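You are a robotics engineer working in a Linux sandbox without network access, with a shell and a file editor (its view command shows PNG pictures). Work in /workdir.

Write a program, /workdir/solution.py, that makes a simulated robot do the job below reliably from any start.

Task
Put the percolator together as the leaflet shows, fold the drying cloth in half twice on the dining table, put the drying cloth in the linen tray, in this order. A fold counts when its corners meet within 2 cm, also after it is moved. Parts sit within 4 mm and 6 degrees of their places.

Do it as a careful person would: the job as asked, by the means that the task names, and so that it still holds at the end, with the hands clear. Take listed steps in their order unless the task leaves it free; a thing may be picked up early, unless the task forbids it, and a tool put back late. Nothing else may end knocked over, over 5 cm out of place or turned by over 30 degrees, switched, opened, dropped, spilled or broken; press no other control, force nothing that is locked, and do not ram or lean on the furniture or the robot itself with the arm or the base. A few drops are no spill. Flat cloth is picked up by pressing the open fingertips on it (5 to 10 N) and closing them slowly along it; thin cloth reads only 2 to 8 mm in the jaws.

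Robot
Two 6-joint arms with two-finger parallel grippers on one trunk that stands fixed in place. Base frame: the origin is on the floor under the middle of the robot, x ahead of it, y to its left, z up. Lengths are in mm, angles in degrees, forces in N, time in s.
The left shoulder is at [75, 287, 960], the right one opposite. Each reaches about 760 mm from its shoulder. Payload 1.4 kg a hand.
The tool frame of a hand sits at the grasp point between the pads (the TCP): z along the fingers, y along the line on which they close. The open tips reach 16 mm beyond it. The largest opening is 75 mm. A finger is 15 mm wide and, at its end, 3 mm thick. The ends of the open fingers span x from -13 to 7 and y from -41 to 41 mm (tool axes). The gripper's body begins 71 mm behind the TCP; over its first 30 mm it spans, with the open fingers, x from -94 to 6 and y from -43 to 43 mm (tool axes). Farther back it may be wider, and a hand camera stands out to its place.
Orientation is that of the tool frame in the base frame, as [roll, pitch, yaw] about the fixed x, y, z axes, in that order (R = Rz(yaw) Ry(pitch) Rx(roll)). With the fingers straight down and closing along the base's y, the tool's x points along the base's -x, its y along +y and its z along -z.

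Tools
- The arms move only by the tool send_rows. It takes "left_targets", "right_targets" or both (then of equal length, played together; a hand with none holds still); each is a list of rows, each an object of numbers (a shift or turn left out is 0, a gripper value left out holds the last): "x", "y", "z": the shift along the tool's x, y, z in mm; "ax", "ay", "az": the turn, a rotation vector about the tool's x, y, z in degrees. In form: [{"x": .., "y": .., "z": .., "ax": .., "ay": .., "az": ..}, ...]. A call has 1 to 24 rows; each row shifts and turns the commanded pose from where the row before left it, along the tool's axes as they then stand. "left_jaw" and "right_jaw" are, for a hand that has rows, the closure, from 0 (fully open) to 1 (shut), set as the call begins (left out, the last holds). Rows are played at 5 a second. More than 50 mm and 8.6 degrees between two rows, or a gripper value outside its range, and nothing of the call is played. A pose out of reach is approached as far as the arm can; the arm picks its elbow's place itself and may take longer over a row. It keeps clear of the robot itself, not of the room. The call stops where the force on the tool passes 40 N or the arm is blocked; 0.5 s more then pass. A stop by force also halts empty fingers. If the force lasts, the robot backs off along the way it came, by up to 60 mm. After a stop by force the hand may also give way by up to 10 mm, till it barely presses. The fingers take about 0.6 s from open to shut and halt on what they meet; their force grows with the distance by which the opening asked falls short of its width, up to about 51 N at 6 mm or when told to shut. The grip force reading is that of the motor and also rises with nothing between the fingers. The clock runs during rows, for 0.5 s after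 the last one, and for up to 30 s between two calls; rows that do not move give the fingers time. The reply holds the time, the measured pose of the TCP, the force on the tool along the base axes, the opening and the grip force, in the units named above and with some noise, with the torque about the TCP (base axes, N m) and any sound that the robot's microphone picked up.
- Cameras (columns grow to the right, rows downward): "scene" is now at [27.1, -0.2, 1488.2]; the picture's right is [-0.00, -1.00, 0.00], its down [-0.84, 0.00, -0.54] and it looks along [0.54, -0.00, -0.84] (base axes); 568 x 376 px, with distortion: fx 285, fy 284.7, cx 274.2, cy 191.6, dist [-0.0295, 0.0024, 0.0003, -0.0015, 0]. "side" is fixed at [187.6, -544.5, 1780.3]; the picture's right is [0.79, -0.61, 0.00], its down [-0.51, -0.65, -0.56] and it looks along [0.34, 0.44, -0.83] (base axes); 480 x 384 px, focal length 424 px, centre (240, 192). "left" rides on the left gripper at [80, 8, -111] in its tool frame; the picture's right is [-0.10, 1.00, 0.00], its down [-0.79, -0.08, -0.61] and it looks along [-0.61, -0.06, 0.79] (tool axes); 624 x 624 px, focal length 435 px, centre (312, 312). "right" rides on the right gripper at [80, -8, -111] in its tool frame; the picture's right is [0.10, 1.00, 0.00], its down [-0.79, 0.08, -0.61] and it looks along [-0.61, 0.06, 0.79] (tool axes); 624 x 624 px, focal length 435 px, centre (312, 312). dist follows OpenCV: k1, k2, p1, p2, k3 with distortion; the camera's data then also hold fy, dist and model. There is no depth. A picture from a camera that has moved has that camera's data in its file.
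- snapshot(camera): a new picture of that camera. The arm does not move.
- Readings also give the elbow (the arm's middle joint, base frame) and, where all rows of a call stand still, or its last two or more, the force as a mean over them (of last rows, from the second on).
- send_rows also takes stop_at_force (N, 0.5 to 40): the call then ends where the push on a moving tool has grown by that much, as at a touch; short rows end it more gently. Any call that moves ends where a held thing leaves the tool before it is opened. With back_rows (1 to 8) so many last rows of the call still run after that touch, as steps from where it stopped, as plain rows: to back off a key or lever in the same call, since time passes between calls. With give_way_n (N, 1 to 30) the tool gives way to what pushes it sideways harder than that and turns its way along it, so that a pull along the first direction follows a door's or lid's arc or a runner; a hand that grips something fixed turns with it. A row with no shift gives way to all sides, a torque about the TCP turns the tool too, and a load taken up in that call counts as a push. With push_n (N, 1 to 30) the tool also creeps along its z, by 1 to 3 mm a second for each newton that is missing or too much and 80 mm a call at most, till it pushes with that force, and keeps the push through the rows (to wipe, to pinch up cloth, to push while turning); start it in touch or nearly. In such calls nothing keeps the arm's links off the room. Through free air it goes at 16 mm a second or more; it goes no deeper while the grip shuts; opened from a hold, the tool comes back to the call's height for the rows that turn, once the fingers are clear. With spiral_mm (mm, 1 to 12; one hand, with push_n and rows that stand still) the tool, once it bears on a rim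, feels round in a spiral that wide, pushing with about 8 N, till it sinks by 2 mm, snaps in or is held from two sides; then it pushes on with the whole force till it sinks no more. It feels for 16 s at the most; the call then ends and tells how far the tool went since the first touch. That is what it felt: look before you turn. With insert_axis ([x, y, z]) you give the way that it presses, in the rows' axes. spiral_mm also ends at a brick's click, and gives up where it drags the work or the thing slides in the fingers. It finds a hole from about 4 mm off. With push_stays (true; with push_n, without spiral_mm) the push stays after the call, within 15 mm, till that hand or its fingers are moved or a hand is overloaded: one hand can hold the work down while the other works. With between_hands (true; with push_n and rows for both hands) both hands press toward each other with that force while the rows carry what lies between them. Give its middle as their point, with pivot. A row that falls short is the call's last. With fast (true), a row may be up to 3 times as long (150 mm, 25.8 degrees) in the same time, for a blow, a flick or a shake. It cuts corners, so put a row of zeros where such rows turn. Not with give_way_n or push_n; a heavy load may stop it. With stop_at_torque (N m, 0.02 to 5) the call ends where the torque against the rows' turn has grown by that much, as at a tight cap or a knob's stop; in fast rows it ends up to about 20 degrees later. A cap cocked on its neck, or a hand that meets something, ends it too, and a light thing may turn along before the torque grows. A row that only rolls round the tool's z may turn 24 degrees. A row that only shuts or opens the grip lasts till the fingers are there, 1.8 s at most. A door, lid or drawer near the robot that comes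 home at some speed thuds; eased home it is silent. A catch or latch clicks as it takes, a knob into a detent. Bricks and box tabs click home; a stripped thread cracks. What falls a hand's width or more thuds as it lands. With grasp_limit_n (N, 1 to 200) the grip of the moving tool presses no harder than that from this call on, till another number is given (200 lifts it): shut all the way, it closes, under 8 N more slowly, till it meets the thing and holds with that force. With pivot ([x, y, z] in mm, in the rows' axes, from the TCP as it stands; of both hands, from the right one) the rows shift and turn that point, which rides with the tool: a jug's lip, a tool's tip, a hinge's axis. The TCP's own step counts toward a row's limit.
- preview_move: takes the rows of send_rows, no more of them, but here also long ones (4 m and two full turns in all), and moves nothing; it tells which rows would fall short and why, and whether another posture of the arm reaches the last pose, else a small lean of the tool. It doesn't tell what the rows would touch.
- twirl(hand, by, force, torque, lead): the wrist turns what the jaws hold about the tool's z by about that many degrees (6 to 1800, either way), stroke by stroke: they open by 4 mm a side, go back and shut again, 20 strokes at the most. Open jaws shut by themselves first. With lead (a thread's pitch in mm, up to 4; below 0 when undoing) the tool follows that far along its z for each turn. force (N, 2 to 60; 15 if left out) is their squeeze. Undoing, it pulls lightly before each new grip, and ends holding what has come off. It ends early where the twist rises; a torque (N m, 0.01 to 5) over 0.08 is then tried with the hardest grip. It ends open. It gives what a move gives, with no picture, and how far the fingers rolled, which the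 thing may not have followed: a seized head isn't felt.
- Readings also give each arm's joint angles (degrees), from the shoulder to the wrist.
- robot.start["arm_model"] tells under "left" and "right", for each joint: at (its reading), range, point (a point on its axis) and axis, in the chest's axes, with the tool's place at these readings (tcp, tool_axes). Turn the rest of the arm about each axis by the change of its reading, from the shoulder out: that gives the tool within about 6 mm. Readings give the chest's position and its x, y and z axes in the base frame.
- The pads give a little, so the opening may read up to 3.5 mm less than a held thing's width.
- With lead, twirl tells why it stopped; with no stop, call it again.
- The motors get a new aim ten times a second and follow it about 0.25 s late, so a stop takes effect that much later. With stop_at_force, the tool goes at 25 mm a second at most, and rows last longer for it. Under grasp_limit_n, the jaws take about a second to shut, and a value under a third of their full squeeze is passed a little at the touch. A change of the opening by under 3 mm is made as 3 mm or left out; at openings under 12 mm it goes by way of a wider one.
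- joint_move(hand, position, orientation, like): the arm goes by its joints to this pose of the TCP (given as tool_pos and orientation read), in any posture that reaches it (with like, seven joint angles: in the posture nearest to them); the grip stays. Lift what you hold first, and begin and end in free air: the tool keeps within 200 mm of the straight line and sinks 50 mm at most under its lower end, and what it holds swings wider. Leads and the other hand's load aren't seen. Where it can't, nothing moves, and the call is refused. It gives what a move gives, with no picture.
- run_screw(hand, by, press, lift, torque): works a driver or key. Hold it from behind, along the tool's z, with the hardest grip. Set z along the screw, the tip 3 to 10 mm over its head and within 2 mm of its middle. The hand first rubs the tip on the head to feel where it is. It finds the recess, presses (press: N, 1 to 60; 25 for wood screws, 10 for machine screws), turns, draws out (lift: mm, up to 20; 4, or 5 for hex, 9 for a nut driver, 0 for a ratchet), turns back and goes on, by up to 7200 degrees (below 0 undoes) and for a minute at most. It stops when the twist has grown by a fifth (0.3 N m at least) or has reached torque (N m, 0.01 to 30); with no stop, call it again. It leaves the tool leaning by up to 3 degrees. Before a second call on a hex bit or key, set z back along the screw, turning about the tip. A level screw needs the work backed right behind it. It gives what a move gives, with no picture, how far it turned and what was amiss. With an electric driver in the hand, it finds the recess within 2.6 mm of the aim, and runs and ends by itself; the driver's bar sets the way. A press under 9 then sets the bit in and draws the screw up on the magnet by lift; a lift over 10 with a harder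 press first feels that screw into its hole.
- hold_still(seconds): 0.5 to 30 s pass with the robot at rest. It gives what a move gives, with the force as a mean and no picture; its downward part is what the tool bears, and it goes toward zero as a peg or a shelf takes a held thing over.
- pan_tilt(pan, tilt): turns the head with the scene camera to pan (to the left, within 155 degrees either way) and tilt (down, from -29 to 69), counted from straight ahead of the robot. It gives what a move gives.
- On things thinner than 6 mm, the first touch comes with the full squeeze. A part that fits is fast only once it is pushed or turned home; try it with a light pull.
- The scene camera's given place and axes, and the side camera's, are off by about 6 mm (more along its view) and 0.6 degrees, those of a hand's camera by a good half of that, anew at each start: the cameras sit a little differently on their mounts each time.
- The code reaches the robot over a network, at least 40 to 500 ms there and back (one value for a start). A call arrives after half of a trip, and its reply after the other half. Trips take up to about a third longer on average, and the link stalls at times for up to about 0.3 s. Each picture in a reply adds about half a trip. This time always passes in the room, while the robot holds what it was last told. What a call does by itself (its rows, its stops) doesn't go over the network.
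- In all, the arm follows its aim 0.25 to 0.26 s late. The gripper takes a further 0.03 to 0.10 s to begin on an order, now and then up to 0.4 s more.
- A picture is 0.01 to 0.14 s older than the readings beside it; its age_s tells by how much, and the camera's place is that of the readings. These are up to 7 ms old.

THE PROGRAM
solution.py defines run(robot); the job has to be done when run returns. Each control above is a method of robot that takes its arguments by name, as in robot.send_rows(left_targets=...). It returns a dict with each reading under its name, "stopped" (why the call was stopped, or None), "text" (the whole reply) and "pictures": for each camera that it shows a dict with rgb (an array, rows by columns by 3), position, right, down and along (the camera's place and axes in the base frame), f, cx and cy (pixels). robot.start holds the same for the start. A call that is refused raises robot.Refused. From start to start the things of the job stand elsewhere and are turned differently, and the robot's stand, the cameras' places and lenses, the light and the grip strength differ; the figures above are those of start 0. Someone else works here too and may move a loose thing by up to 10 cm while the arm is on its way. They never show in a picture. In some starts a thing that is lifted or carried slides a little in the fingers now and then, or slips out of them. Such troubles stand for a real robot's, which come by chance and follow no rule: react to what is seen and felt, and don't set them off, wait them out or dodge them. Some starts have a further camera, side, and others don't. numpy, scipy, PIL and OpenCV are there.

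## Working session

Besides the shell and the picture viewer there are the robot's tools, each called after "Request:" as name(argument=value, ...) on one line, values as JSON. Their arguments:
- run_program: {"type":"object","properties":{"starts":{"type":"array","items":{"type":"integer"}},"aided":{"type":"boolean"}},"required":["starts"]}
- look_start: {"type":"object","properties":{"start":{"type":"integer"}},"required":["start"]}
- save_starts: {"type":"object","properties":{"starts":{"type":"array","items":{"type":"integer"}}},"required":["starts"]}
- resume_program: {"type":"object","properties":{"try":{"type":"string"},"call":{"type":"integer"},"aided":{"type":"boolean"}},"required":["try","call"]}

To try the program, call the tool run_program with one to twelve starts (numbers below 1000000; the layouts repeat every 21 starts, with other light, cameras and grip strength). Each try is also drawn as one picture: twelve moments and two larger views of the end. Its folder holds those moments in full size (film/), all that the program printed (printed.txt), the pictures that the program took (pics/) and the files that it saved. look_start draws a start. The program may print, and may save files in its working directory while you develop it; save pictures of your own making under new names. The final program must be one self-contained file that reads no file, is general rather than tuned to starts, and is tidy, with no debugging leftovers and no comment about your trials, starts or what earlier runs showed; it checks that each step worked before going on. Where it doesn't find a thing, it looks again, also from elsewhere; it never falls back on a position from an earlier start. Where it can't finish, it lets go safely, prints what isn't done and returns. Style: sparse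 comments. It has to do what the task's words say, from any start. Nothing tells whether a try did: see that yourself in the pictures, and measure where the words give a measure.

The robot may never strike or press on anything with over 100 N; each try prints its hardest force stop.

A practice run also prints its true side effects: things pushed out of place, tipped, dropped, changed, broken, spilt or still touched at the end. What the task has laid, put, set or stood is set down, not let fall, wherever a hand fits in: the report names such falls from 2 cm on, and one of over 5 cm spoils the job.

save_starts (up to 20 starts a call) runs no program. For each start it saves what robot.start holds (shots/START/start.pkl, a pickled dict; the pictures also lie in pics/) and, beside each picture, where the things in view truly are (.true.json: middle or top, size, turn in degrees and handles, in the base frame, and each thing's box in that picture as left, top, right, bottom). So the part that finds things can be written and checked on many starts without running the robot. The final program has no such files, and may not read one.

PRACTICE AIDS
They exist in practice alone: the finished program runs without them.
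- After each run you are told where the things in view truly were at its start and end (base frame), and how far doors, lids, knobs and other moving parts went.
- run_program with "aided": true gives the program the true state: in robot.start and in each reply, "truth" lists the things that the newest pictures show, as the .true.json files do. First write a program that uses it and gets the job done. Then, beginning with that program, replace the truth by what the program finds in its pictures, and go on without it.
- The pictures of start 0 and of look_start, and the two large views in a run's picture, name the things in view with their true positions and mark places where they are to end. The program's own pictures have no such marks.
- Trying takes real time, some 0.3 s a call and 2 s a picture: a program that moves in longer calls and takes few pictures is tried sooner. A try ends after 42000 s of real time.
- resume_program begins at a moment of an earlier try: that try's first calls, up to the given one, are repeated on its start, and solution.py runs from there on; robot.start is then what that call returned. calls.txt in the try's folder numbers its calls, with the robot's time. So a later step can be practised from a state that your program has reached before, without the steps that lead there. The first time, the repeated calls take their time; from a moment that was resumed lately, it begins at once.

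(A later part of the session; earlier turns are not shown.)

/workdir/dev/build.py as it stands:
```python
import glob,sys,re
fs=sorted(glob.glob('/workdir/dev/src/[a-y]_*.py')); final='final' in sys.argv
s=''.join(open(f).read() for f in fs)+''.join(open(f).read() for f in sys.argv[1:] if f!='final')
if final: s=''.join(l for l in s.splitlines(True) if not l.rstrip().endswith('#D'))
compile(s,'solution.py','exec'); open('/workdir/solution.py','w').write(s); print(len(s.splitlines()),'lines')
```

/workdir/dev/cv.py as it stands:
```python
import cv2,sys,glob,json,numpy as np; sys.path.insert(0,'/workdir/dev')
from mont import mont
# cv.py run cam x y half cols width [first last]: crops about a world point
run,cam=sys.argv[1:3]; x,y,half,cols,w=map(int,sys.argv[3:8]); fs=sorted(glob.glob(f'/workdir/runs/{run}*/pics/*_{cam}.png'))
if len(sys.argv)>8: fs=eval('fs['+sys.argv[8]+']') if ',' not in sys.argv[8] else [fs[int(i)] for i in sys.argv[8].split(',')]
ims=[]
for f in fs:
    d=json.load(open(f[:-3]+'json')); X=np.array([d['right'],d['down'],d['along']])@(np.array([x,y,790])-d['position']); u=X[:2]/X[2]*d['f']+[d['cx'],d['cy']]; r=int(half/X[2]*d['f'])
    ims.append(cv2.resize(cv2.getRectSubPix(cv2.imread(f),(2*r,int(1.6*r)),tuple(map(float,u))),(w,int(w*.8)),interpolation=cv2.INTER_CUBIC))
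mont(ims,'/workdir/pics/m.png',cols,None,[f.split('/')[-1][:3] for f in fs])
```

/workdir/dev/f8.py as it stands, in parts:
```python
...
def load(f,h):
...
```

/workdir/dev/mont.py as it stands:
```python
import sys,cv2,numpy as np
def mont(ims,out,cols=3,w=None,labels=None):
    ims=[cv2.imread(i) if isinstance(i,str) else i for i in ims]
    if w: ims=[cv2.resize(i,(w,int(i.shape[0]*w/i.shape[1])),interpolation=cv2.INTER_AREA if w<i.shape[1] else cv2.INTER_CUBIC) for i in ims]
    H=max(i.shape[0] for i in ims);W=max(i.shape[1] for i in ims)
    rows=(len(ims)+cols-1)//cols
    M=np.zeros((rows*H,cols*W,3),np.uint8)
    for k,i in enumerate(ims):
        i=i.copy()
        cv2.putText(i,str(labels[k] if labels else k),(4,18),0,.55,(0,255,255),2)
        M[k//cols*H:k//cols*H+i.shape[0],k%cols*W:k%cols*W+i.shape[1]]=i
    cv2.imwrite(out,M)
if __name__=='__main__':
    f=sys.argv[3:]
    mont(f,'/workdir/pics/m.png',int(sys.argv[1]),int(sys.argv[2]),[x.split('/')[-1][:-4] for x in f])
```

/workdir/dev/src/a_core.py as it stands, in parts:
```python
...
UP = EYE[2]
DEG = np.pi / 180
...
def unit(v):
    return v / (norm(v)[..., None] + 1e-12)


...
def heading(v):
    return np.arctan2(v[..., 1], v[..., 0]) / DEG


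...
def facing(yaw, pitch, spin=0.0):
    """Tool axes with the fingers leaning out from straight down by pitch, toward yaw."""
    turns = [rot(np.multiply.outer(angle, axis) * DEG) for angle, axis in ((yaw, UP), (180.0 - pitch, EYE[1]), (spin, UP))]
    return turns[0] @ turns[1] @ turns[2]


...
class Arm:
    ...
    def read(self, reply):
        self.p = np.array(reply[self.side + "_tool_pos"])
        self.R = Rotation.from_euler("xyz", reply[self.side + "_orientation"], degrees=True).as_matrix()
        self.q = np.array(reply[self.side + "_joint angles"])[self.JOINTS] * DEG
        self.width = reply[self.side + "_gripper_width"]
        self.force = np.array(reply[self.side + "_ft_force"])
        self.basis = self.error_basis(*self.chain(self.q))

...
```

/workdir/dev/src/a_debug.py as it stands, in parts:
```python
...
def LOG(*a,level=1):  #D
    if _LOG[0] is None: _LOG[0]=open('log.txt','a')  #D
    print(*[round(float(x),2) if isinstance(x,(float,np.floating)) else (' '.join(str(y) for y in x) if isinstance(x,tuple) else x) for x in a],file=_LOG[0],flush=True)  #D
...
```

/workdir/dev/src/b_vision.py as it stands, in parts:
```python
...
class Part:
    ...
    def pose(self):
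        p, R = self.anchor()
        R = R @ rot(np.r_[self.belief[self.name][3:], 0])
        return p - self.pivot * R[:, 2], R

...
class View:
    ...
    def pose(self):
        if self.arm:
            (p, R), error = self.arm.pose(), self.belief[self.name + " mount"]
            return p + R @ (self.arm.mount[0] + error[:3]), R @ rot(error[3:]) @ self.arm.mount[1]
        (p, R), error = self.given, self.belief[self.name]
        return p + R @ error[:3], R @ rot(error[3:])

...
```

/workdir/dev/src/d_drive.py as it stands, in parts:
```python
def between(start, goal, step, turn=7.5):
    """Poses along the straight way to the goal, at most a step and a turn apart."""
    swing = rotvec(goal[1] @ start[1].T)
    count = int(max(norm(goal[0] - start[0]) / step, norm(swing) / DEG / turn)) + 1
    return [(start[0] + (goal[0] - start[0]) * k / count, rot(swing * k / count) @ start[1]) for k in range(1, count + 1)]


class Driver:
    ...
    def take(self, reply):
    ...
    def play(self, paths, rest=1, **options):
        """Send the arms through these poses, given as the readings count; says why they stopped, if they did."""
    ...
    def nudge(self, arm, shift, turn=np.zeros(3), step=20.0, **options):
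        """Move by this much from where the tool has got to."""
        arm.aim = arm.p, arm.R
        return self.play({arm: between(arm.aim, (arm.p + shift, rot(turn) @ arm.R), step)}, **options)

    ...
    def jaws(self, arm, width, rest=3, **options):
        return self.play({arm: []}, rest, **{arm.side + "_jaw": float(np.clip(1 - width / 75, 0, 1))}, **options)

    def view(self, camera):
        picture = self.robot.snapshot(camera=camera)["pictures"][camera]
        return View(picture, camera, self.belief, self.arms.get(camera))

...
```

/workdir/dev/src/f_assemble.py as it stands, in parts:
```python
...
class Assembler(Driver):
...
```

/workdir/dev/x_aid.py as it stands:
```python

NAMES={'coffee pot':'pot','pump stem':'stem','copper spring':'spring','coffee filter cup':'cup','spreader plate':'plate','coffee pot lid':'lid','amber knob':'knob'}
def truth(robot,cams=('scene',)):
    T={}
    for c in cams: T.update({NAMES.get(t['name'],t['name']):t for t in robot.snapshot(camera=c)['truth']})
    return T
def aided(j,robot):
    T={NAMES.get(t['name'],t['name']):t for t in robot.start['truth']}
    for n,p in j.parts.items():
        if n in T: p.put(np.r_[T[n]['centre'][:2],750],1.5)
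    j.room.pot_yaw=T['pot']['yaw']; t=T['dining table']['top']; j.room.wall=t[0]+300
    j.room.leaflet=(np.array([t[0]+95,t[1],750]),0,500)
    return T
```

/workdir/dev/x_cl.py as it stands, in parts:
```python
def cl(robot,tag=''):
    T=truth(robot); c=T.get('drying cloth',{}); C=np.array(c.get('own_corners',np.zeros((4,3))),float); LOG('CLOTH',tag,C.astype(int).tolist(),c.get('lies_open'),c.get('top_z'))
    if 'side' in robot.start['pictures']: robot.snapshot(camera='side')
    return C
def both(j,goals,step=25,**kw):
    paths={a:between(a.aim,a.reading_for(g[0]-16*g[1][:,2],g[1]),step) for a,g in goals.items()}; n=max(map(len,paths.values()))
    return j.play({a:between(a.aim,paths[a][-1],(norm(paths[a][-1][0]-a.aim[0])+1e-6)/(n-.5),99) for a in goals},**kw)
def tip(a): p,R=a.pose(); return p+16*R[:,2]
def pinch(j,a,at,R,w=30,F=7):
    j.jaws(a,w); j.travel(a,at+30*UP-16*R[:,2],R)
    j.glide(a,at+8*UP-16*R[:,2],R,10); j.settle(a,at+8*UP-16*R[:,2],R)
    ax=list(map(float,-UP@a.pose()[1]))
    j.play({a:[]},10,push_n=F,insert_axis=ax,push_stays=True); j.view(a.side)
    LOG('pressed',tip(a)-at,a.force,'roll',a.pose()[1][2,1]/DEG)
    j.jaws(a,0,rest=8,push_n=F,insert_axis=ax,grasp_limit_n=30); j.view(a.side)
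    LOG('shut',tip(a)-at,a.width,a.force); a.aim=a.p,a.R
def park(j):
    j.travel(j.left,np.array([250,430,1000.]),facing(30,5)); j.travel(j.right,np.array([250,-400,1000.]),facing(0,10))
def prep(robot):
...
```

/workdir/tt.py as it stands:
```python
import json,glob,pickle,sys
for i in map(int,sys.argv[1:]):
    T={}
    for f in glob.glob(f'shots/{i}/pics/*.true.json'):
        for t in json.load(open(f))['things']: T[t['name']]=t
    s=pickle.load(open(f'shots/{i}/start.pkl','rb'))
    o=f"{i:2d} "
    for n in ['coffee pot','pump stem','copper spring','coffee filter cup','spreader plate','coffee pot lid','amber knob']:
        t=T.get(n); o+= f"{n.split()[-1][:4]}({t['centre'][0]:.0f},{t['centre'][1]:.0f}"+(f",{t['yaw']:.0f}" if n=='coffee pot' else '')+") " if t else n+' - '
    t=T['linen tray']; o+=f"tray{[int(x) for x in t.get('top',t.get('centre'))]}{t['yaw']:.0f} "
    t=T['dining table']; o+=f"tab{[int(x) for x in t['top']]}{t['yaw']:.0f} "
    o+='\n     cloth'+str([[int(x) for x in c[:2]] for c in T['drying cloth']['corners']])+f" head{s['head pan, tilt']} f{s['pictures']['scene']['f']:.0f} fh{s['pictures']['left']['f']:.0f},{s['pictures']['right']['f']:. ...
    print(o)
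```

View /workdir/start0/pics/000_scene.png

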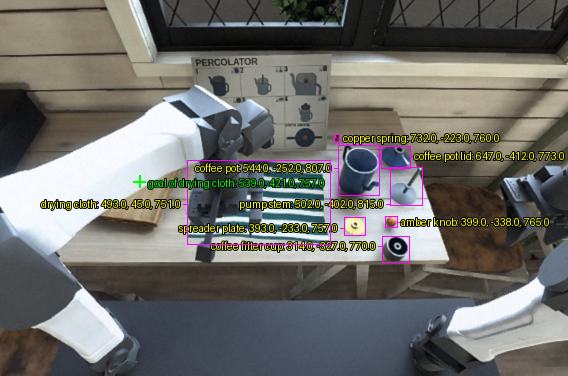

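```bash
cd /workdir && python3 dev/cv.py 012 side 380 40 260 4 400 1: && ls runs/012_start2/pics/*side.png | wc -l
```

```text
19
```

View /workdir/pics/m.png

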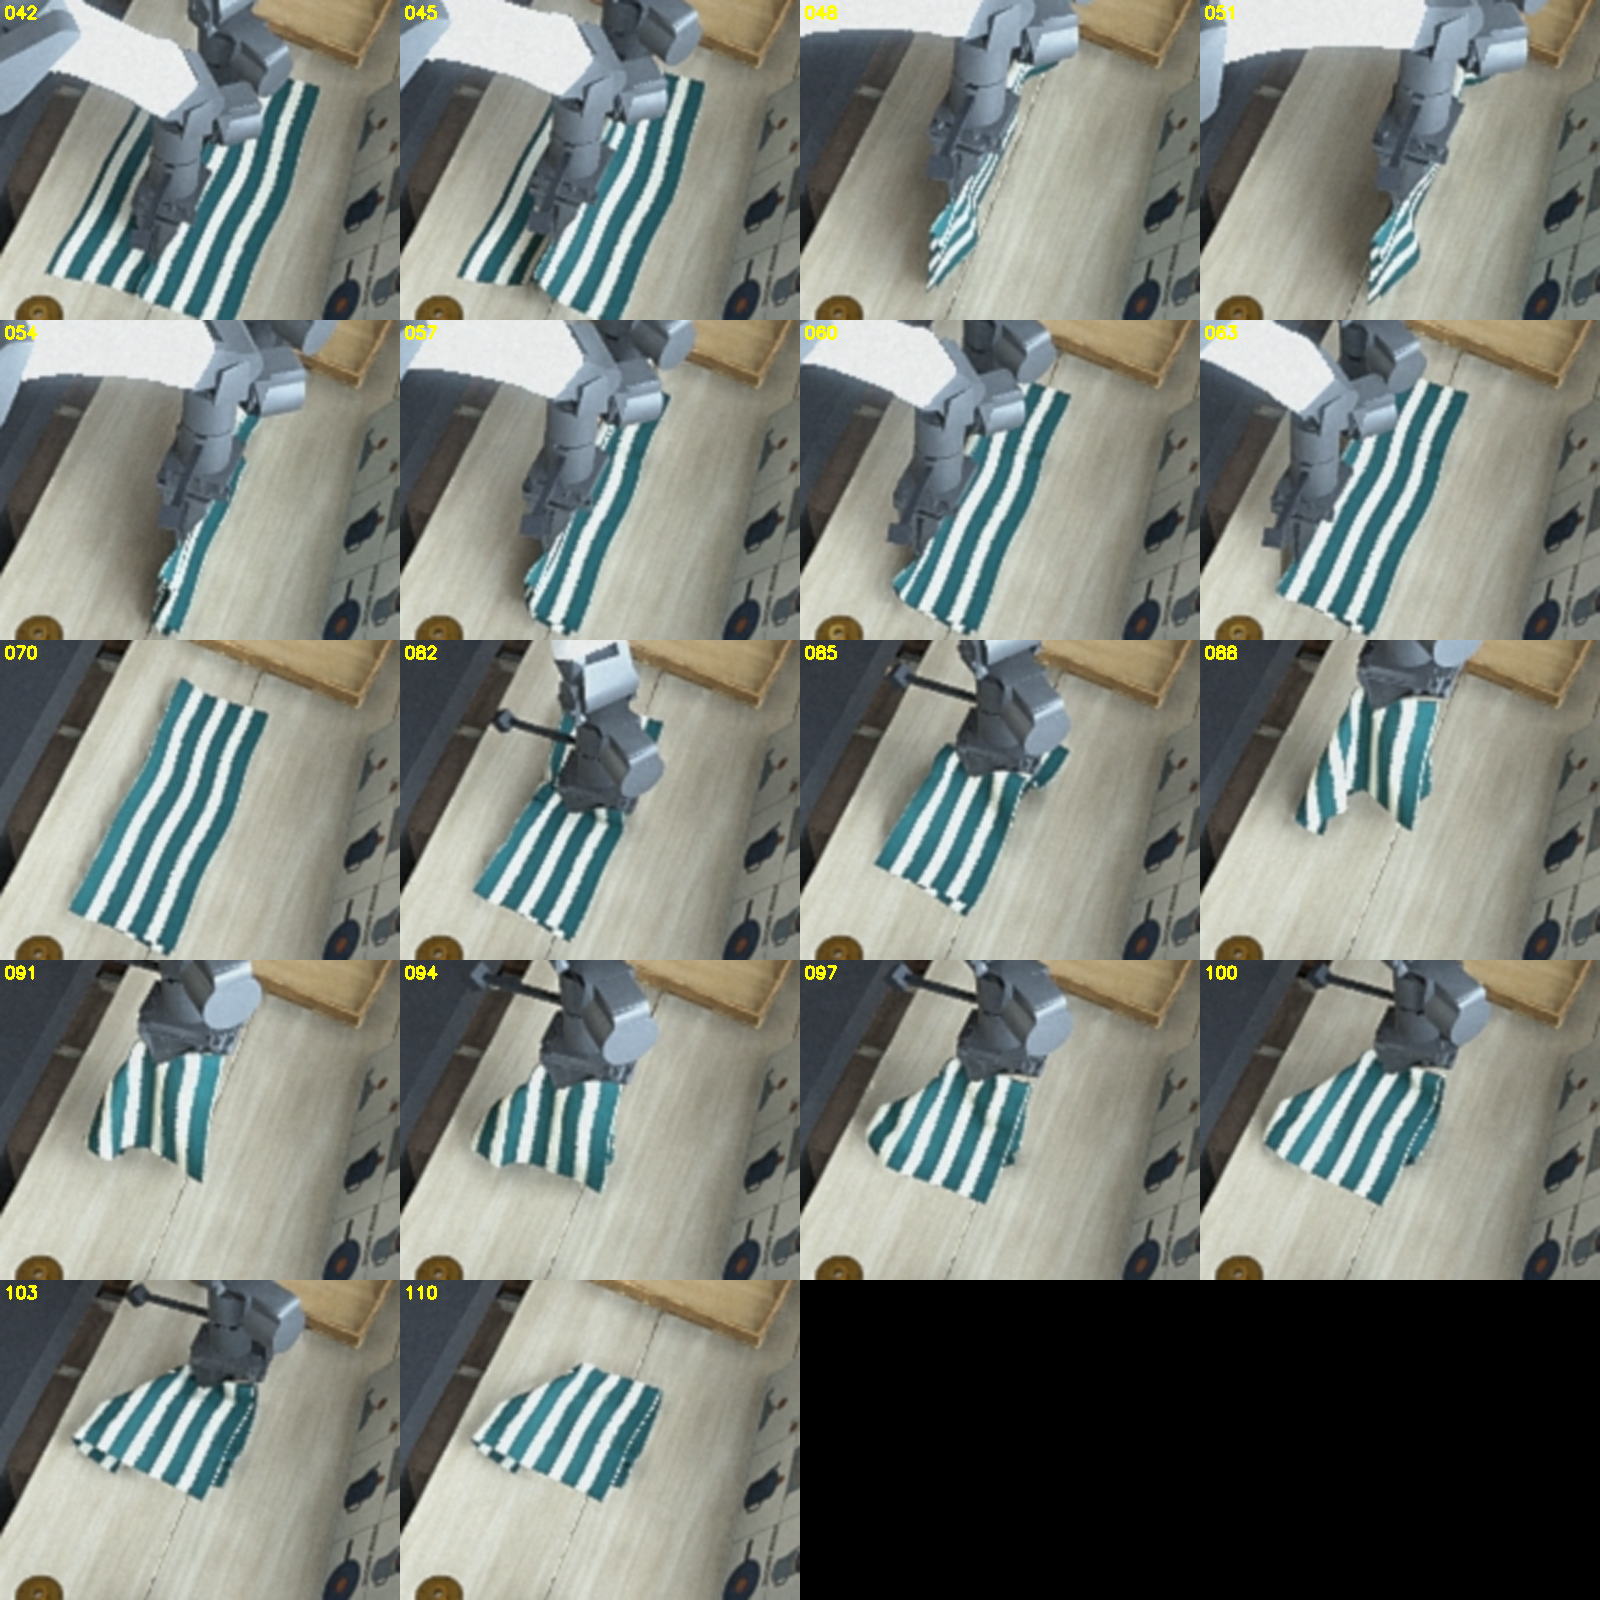

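```bash
cd /workdir && ls runs/012_start2/pics/*left.png | tail -4; sed -n 66,82p runs/012_start2/calls.txt | cut -c1-200; python3 dev/mont.py 2 624 $(ls runs/012_start2/pics/*left.png | tail -4); cat dev/x3.py | head -40; python3 -c "
import json,glob
for t in json.load(open('shots/2/pics/000_scene.true.json'))['things']:
    if 'cloth' in t['name'] or 'tray' in t['name']: print(t)
"
```

```text
runs/012_start2/pics/026_left.png
runs/012_start2/pics/029_left.png
runs/012_start2/pics/077_left.png
runs/012_start2/pics/080_left.png
66 83.7 s send_rows
67 83.8 s snapshot
68 88.2 s send_rows
69 88.3 s snapshot
70 88.5 s snapshot
71 88.6 s snapshot
72 90.3 s send_rows
73 90.4 s snapshot
74 90.5 s snapshot
75 92.5 s send_rows
76 92.6 s snapshot
77 92.8 s snapshot
78 94.0 s send_rows
79 94.1 s snapshot
80 94.2 s snapshot
81 95.5 s send_rows
82 95.6 s snapshot
def cl(robot,tag=''):
    T=truth(robot); c=T.get('drying cloth',{}); LOG('CLOTH',tag,c.get('own_corners'),c.get('lies_open'),c.get('top_z')); return np.array(c.get('own_corners',np.zeros((4,3))),float)
def both(j,goals,step=25,**kw):
    paths={a:between(a.aim,a.reading_for(*g),step) for a,g in goals.items()}; n=max(map(len,paths.values()))
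    return j.play({a:between(a.aim,paths[a][-1],(norm(paths[a][-1][0]-a.aim[0])+1e-6)/(n-.5),99) for a in goals},**kw)
def run(robot):
    j=Assembler(robot); T=aided(j,robot); L,Rr=j.left,j.right
    for a in(L,Rr): j.calibrate(a,(75,40))
    j.travel(Rr,np.array([300,-300,1000.]),facing(0,10)); j.look(Rr)
    j.travel(Rr,np.array([250,-400,1000.]),facing(0,10)); j.look(Rr)
    j.travel(L,np.array([330,-20,950.]),facing(-60,15)); j.look(L)
    j.travel(L,np.array([340,0,900.]),facing(-70,25)); j.look(L)
    C=np.array(T['drying cloth']['own_corners'],float); C=C[np.argsort(C[:,0])]; near=C[:2][np.argsort(C[:2,1])]; far=C[2:][np.argsort(C[2:,1])]
    ex=unit(far[0]-near[0]); ey=unit(far[1]-far[0]); yaw=heading(ex); R=facing(yaw,20)
    tip={Rr:far[0]-12*ex+30*ey,L:far[1]-12*ex-30*ey}
    for a in(L,Rr):
        j.travel(a,tip[a]+30*UP-16*R[:,2],R); j.view(a.side)
    for a in(L,Rr):
        j.glide(a,tip[a]+6*UP-16*R[:,2],R,10)
        j.play({a:[]},8,push_n=7,insert_axis=list(map(float,-UP@a.pose()[1])),push_stays=True); j.view(a.side)
        LOG('pressed',a.pose()[0]+16*a.pose()[1][:,2],a.force)
        j.jaws(a,0,rest=10,push_n=7,insert_axis=list(map(float,-UP@a.pose()[1])),grasp_limit_n=30); j.view(a.side)
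        LOG('shut',a.width,a.force,j.reply['text'][-300:])
    cl(robot,'pinched')
    W=norm(far[0]-near[0])-12
    for t in (20,50,90,130,160,175):
        d=-ex*W/2*(1-np.cos(t*DEG))+UP*W/2*np.sin(t*DEG)*.75
        both(j,{a:(tip[a]+d-16*R[:,2],R) for a in tip}); cl(robot,t); j.view('left'); j.view('side') if 'side' in robot.start['pictures'] else 0
    j.play({L:[],Rr:[]},5,left_jaw=.5,right_jaw=.5); cl(robot,'open'); j.view('left')
    j.play({a:between(a.aim,(a.aim[0]+60*UP,a.aim[1]),20) for a in tip}); j.view('left'); j.view('right')
    j.travel(L,np.array([250,430,1000.]),facing(30,5)); j.travel(Rr,np.array([250,-400,1000.]),facing(0,10)); cl(robot,'end')
{'name': 'drying cloth', 'centre': [375.0, 41.0, 751.0], 'corners': [[517.0, 237.0, 751.0], [235.0, 239.0, 751.0], [226.0, -164.0, 751.0], [508.0, -166.0, 751.0]], 'top_z': 752.0, 'own_corners': [[226.0, -164.0, 751.0], [508.0, -166.0, 751.0], [517.0, 237.0, 751.0], [235.0, 239.0, 751.0]], 'lies_open': 1.0, 'box': [176, 170, 333, 263]}
{'name': 'linen tray', 'top': [417.0, 411.0, 757.0], 'size': [194.0, 254.0], 'yaw': -99.0}
```

View /workdir/pics/m.png

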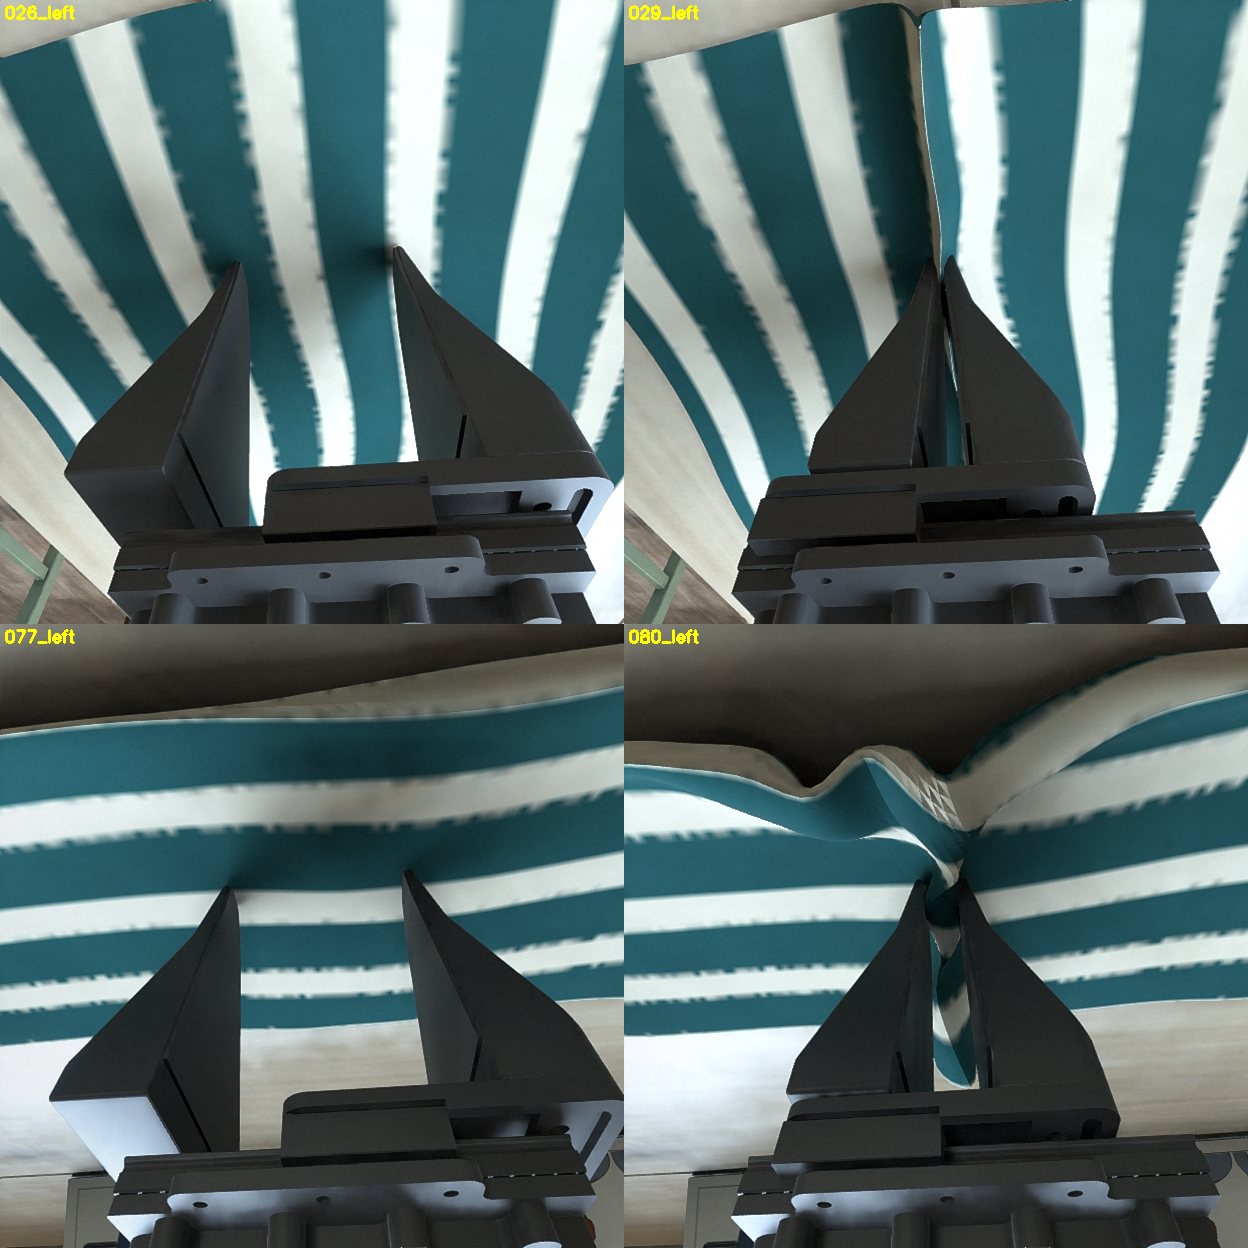

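```bash
cd /workdir && cat >> dev/x_cl.py <<'EOF'
import pickle,types
def keep(j,robot,name):
    pickle.dump((START[0],j.belief.mean,j.belief.cov,j.belief.index,j.room.leaflet,j.room.wall,j.room.pot_yaw,{n:p.known for n,p in j.parts.items()}),open(name+'.pkl','wb'))
    r=robot.hold_still(seconds=0.5); LOG('KEEP',name,r['time']); print('KEEP',name,r['time'])
START=[None]
def again(robot,path):
    s,m,c,i,leaf,wall,py,kn=pickle.load(open(path,'rb')); START[0]=s
    j=Assembler(types.SimpleNamespace(start=s)); j.robot=robot; j.belief.mean,j.belief.cov,j.belief.index=m,c,i; j.room.leaflet,j.room.wall,j.room.pot_yaw=leaf,wall,py
    for n in kn: j.parts[n].known=kn[n]
    j.busy=[]; j.take(robot.hold_still(seconds=0.5))
    for a in j.arms.values(): a.aim=a.p,a.R
    return j
def fold1(j,robot,C):
    L,Rr=j.left,j.right
    C=C[np.argsort(C[:,0])]; near=C[:2][np.argsort(C[:2,1])]; far=C[2:][np.argsort(C[2:,1])]
    mid=(near+far)/2; ey=unit(mid[1]-mid[0]); ex=np.cross(ey,UP); yaw=heading(ex)
    R={L:facing(yaw-90,0),Rr:facing(yaw+90,-10)}; at={L:mid[1]-65*ey,Rr:mid[0]+65*ey}
    for a in(L,Rr): pinch(j,a,at[a],R[a],50)
    at={a:np.r_[tip(a)[:2],751] for a in at}
    for dx,dz in((0,70),(0,150),(70,150),(50,115),(10,75),(-30,35),(-62,8)):
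        both(j,{a:(at[a]+dx*ex+dz*UP,R[a]) for a in at})
    j.play({L:[],Rr:[]},5,left_jaw=.7,right_jaw=.7)
    j.play({a:between(a.aim,(a.aim[0]+60*UP,a.aim[1]),20) for a in at}); park(j); return cl(robot,'fold 1')
EOF
sed -i "s/    if 'side' in robot.start\['pictures'\]: robot.snapshot(camera='side')/    if 'side' in START[0]['pictures']: robot.snapshot(camera='side')/; s/    j=Assembler(robot); T=aided(j,robot); L,Rr=j.left,j.right/    START[0]=robot.start; j=Assembler(robot); T=aided(j,robot); L,Rr=j.left,j.right/" dev/x_cl.py
cat > dev/x4.py <<'EOF'
def run(robot):
    j,T=prep(robot); keep(j,robot,'flat')
    fold1(j,robot,np.array(T['drying cloth']['own_corners'],float)); keep(j,robot,'strip')
    import os; print(os.getcwd(),os.path.exists('/workdir/tt.py'))
EOF
python3 dev/build.py dev/x_aid.py dev/x_cl.py dev/x4.py
```

```text
948 lines
```

Request:
run_program(starts=[2], aided=true)

```text
start 2: the program ran to its end; ended at 74 s after 48 calls; force stops 0; side effects: none; picture: runs/013_start2/film.png
truly, at the start (base frame, mm): coffee pot middle [456.0, -267.0, 807.0], turned -1.0 degrees; pump stem middle [338.0, -400.0, 815.0], turned 165.0 degrees; copper spring middle [645.0, -360.0, 760.0], turned 36.0 degrees; coffee filter cup middle [234.0, -426.0, 770.0], turned -76.0 degrees; spreader plate middle [266.0, -219.0, 757.0], turned 1.0 degrees; coffee pot lid middle [470.0, -401.0, 773.0], turned -155.0 degrees; amber knob middle [236.0, -337.0, 765.0], turned 2.0 degrees; drying cloth middle [375.0, 41.0, 751.0], its own corners [[226.0, -164.0, 751.0], [508.0, -166.0, 751.0], [517.0, 237.0, 751.0], [235.0, 239.0, 751.0]], 100% lying open; dining table top [471.0, 30.0, 750.0], turned -90.0 degrees; linen tray top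 [417.0, 411.0, 757.0], turned -99.0 degrees; leaflet middle [666.0, 38.0, 883.0], turned -87.0 degrees
truly, at the end (base frame, mm): coffee pot middle [456.0, -267.0, 807.0], turned -1.0 degrees; pump stem middle [338.0, -400.0, 815.0], turned 165.0 degrees; copper spring middle [645.0, -360.0, 760.0], turned 36.0 degrees; coffee filter cup middle [234.0, -426.0, 770.0], turned -76.0 degrees; spreader plate middle [266.0, -219.0, 757.0], turned 1.0 degrees; coffee pot lid middle [470.0, -401.0, 773.0], turned -155.0 degrees; amber knob middle [236.0, -337.0, 765.0], turned 2.0 degrees; drying cloth middle [367.0, 43.0, 753.0], its own corners [[425.0, -166.0, 751.0], [429.0, -159.0, 753.0], [444.0, 228.0, 752.0], [434.0, 234.0, 751.0]], 51% lying open; dining table top [471.0, 30.0, 750.0], turned -90.0 degrees; linen tray top [417.0, 411.0, 757.0], turned -99.0 degrees; linen tray middle [417.0, 411.0, 765.0], turned -99.0 degrees
KEEP flat 19.9
KEEP strip 73.9
/workdir/runs/013_start2 True
```

```bash
cd /workdir && python3 - <<'EOF'
import re
s=open('dev/x_cl.py').read()
s=s.replace("def pinch(j,a,at,R,w=30,F=7):","def pinch(j,a,at,R,w=30,F=7,G=30):").replace("grasp_limit_n=30)","grasp_limit_n=G)")
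s=s.replace("LOG('pressed',tip(a)-at,a.force,'roll',a.pose()[1][2,1]/DEG)","pass").replace("LOG('shut',tip(a)-at,a.width,a.force)","LOG('shut',a.side,'w',w,'F',F,tip(a)-at,'WIDTH',a.width,a.force)")
open('dev/x_cl.py','w').write(s)
EOF
cat > dev/x4.py <<'EOF'
def run(robot):
    j=again(robot,'/workdir/runs/013_start2/strip.pkl'); L,Rr=j.left,j.right
    C=cl(robot); r,l=C[:2].mean(0),C[2:].mean(0); ey=unit(l-r); ex=np.cross(ey,UP); yaw=heading(ex)
    at={L:l-40*ey-25*ex,Rr:r+40*ey-25*ex}; R={L:facing(yaw,0),Rr:facing(yaw,0)}
    pinch(j,L,at[L],R[L],44,8,50); pinch(j,Rr,at[Rr],R[Rr],52,10,50); cl(robot,'pinched')
    for dz in(60,120):
        both(j,{a:(at[a]+dz*UP-.5*dz*ex,R[a]) for a in at}); cl(robot,dz); LOG(L.width,Rr.width); j.view('left'); j.view('right')
EOF
python3 dev/build.py dev/x_aid.py dev/x_cl.py dev/x4.py; cat > lg.sh <<'EOF'
#!/bin/bash
d=$(ls -d /workdir/runs/* | tail -1); echo $d; grep -v "^   t \|^route" $d/log.txt | cut -c1-${1:-200}
EOF
chmod +x lg.sh
```

```text
951 lines
```

Request:
resume_program(try="013_start2", call=48, aided=true)

```text
start 2: the program ran to its end; ended at 112 s after 37 calls; force stops 0; side effects: drying towel is still touched; picture: runs/014_start2/film.png
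truly, at the start (base frame, mm): coffee pot middle [456.0, -267.0, 807.0], turned -1.0 degrees; pump stem middle [338.0, -400.0, 815.0], turned 165.0 degrees; copper spring middle [645.0, -360.0, 760.0], turned 36.0 degrees; coffee filter cup middle [234.0, -426.0, 770.0], turned -76.0 degrees; spreader plate middle [266.0, -219.0, 757.0], turned 1.0 degrees; coffee pot lid middle [470.0, -401.0, 773.0], turned -155.0 degrees; amber knob middle [236.0, -337.0, 765.0], turned 2.0 degrees; drying cloth middle [375.0, 41.0, 751.0], its own corners [[226.0, -164.0, 751.0], [508.0, -166.0, 751.0], [517.0, 237.0, 751.0], [235.0, 239.0, 751.0]], 100% lying open; dining table top [471.0, 30.0, 750.0], turned -90.0 degrees; linen tray top [417.0, 411.0, 757.0], turned -99.0 degrees; leaflet middle [666.0, 38.0, 883.0], turned -87.0 degrees
truly, at the end (base frame, mm): coffee pot middle [456.0, -267.0, 807.0], turned -1.0 degrees; pump stem middle [338.0, -400.0, 815.0], turned 165.0 degrees; copper spring middle [645.0, -360.0, 760.0], turned 36.0 degrees; coffee filter cup middle [234.0, -426.0, 770.0], turned -76.0 degrees; spreader plate middle [266.0, -219.0, 757.0], turned 1.0 degrees; coffee pot lid middle [470.0, -401.0, 773.0], turned -155.0 degrees; amber knob middle [236.0, -337.0, 765.0], turned 2.0 degrees; drying cloth middle [330.0, 26.0, 824.0], its own corners [[367.0, -130.0, 857.0], [371.0, -120.0, 869.0], [391.0, 189.0, 872.0], [450.0, 158.0, 751.0]], 40% lying open; dining table top [471.0, 30.0, 750.0], turned -90.0 degrees; linen tray top [417.0, 411.0, 757.0], turned -99.0 degrees; linen tray middle [417.0, 411.0, 765.0], turned -99.0 degrees; leaflet middle [666.0, 38.0, 883.0], turned -87.0 degrees
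```

```bash
cd /workdir && ./lg.sh; d=$(ls -d runs/* | tail -1); python3 dev/mont.py 4 400 $(ls $d/pics/*left.png | tail -4) $(ls $d/pics/*right.png | tail -4)
```

```text
/workdir/runs/014_start2
CLOTH  [[425, -166, 751], [429, -159, 753], [444, 228, 752], [434, 234, 751]] 0.51 769.0
shut left w 44 F 8 [ 3.84 -1.97  2.23] WIDTH 2.1 [-0.6  0.8  8.9]
shut right w 52 F 10 [ 5.91 14.87 -0.41] WIDTH 3.6 [-0.6  0.4 10.2]
CLOTH pinched [[431, -123, 751], [436, -109, 752], [452, 188, 756], [438, 226, 751]] 0.47 782.0
CLOTH 60 [[396, -132, 774], [400, -122, 787], [419, 188, 793], [423, 214, 751]] 0.44 816.0
2.1 3.6
CLOTH 120 [[367, -130, 857], [371, -120, 869], [391, 189, 872], [450, 158, 751]] 0.4 899.0
2.1 3.6
```

View /workdir/pics/m.png

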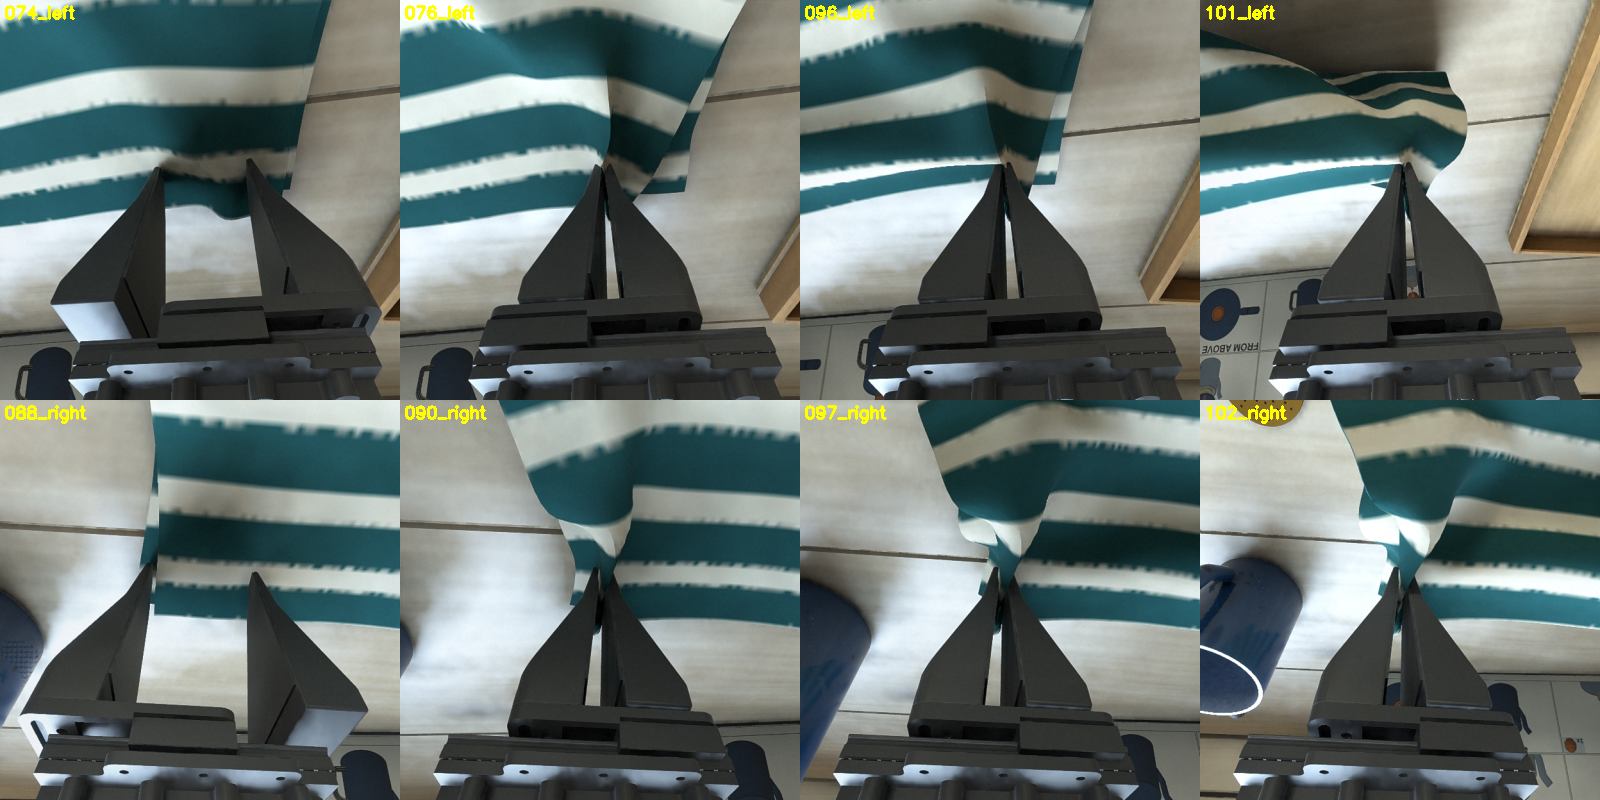

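```bash
cd /workdir && cat >> dev/x_cl.py <<'EOF'
def unpinch(j,a,w):
    ax=list(map(float,-UP@a.pose()[1]))
    j.jaws(a,w,rest=6,push_n=4,insert_axis=ax); j.nudge(a,35*UP)
EOF
cat > dev/x4.py <<'EOF'
def run(robot):
    j=again(robot,'/workdir/runs/013_start2/strip.pkl'); L,Rr=j.left,j.right
    C=cl(robot); r,l=C[:2].mean(0),C[2:].mean(0); ey=unit(l-r); ex=np.cross(ey,UP); yaw=heading(ex)
    for k,(w,F) in enumerate(((50,5),(50,10),(50,15),(62,7),(62,12),(74,7),(74,12),(42,12))):
        C=cl(robot); r,l=C[:2].mean(0),C[2:].mean(0)
        pinch(j,L,(l+r)/2+(100,0,-60,50)[k%4]*ey-45*ex,facing(yaw,0),w,F,50); unpinch(j,L,w)
    LOG('across open edge')
    for k,(w,F,out) in enumerate(((50,7,8),(62,7,10),(74,7,10),(50,12,8),(62,12,10),(40,10,6))):
        C=cl(robot); r,l=C[:2].mean(0),C[2:].mean(0)
        pinch(j,L,(l+r)/2+(140,0,70)[k%3]*ey+(out-w/2)*ex,facing(yaw-90,0),w,F,50); unpinch(j,L,w)
    park(j); cl(robot)
EOF
python3 dev/build.py dev/x_aid.py dev/x_cl.py dev/x4.py
```

```text
958 lines
```

Request:
resume_program(try="013_start2", call=48, aided=true)

```text
start 2: the program ran to its end; ended at 339 s after 202 calls; force stops 0; side effects: none; picture: runs/015_start2/film.png
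truly, at the start (base frame, mm): coffee pot middle [456.0, -267.0, 807.0], turned -1.0 degrees; pump stem middle [338.0, -400.0, 815.0], turned 165.0 degrees; copper spring middle [645.0, -360.0, 760.0], turned 36.0 degrees; coffee filter cup middle [234.0, -426.0, 770.0], turned -76.0 degrees; spreader plate middle [266.0, -219.0, 757.0], turned 1.0 degrees; coffee pot lid middle [470.0, -401.0, 773.0], turned -155.0 degrees; amber knob middle [236.0, -337.0, 765.0], turned 2.0 degrees; drying cloth middle [375.0, 41.0, 751.0], its own corners [[226.0, -164.0, 751.0], [508.0, -166.0, 751.0], [517.0, 237.0, 751.0], [235.0, 239.0, 751.0]], 100% lying open; dining table top [471.0, 30.0, 750.0], turned -90.0 degrees; linen tray top [417.0, 411.0, 757.0], turned -99.0 degrees; leaflet middle [666.0, 38.0, 883.0], turned -87.0 degrees
truly, at the end (base frame, mm): coffee pot middle [456.0, -267.0, 807.0], turned -1.0 degrees; pump stem middle [338.0, -400.0, 815.0], turned 165.0 degrees; copper spring middle [645.0, -360.0, 760.0], turned 36.0 degrees; coffee filter cup middle [234.0, -426.0, 770.0], turned -76.0 degrees; spreader plate middle [266.0, -219.0, 757.0], turned 1.0 degrees; coffee pot lid middle [470.0, -401.0, 773.0], turned -155.0 degrees; amber knob middle [236.0, -337.0, 765.0], turned 2.0 degrees; drying cloth middle [410.0, 122.0, 756.0], its own corners [[500.0, -65.0, 751.0], [523.0, 139.0, 751.0], [489.0, 224.0, 751.0], [466.0, 249.0, 751.0]], 45% lying open; dining table top [471.0, 30.0, 750.0], turned -90.0 degrees; linen tray top [417.0, 411.0, 757.0], turned -99.0 degrees; linen tray middle [417.0, 411.0, 765.0], turned -99.0 degrees
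```

```bash
cd /workdir && ./lg.sh; d=$(ls -d runs/* | tail -1); python3 dev/mont.py 5 320 $(ls $d/pics/*left.png | tail -28 | awk 'NR%2==0') $(ls $d/pics/*side.png | tail -1)
```

```text
/workdir/runs/015_start2
CLOTH  [[425, -166, 751], [429, -159, 753], [444, 228, 752], [434, 234, 751]] 0.51 769.0
CLOTH  [[425, -166, 751], [429, -159, 753], [444, 228, 752], [434, 234, 751]] 0.51 769.0
shut left w 50 F 5 [ 0.33 -0.54  1.74] WIDTH 2.1 [-0.3  0.7  5.9]
CLOTH  [[426, -160, 751], [450, -133, 751], [446, 228, 751], [430, 238, 751]] 0.52 770.0
shut left w 50 F 10 [ 0.34 -0.97  1.78] WIDTH 2.1 [-0.8  1.  10.5]
CLOTH  [[430, -154, 751], [464, -116, 751], [448, 234, 751], [434, 242, 751]] 0.52 769.0
shut left w 50 F 15 [ 0.89 -3.58  1.23] WIDTH 2.1 [-2.   2.7 15.5]
CLOTH  [[438, -148, 751], [464, -115, 751], [455, 231, 751], [436, 239, 751]] 0.52 769.0
shut left w 62 F 7 [ 1.72 -3.75  2.97] WIDTH 4.2 [0.2 1.5 8. ]
CLOTH  [[442, -139, 751], [467, -110, 751], [474, 208, 751], [445, 239, 751]] 0.51 776.0
shut left w 62 F 12 [ 2.1  -6.16  2.44] WIDTH 4.2 [-0.8 -0.3 13.3]
CLOTH  [[443, -137, 751], [469, -109, 751], [473, 204, 751], [439, 247, 751]] 0.51 774.0
shut left w 74 F 7 [ 0.67 -0.1   2.56] WIDTH 3.3 [-1.8  1.6  8.2]
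CLOTH  [[451, -144, 751], [486, -104, 751], [481, 193, 751], [451, 226, 751]] 0.52 777.0
shut left w 74 F 12 [0.31 2.9  2.19] WIDTH 3.3 [ 0.   2.8 13. ]
CLOTH  [[455, -150, 751], [497, -83, 751], [482, 198, 751], [450, 230, 751]] 0.52 777.0
shut left w 42 F 12 [ 2.23 -5.84  7.61] WIDTH 3.3 [ 0.2  0.5 11.9]
across open edge
CLOTH  [[499, -70, 751], [505, 108, 751], [479, 213, 751], [449, 244, 751]] 0.44 787.0
shut left w 50 F 7 [0.55 0.6  1.58] WIDTH 0.0 [-2.2 -0.2  6.9]
CLOTH  [[498, -70, 751], [515, 137, 751], [479, 213, 751], [449, 244, 751]] 0.44 783.0
shut left w 62 F 7 [-7.82  2.76  6.82] WIDTH 0.0 [-0.9 -0.1  8.5]
CLOTH  [[501, -69, 751], [511, 142, 751], [483, 215, 751], [458, 242, 751]] 0.45 784.0
shut left w 74 F 7 [4.05 0.74 3.13] WIDTH 2.1 [-1.4  1.2  8. ]
CLOTH  [[498, -73, 751], [526, 132, 751], [476, 221, 751], [453, 245, 751]] 0.44 783.0
shut left w 50 F 12 [-0.98  0.3   1.09] WIDTH 0.0 [-2.8 -0.2 12.3]
CLOTH  [[498, -73, 751], [526, 132, 751], [476, 221, 751], [453, 245, 751]] 0.44 783.0
shut left w 62 F 12 [-8.67  4.05  5.64] WIDTH 0.0 [-2.1  0.1 12.9]
CLOTH  [[500, -65, 751], [515, 144, 751], [477, 222, 751], [458, 246, 751]] 0.44 778.0
shut left w 40 F 10 [-0.97  2.01  2.6 ] WIDTH 0.0 [-2.   0.9 10.9]
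CLOTH  [[500, -65, 751], [523, 139, 751], [489, 224, 751], [466, 249, 751]] 0.45 779.0
```

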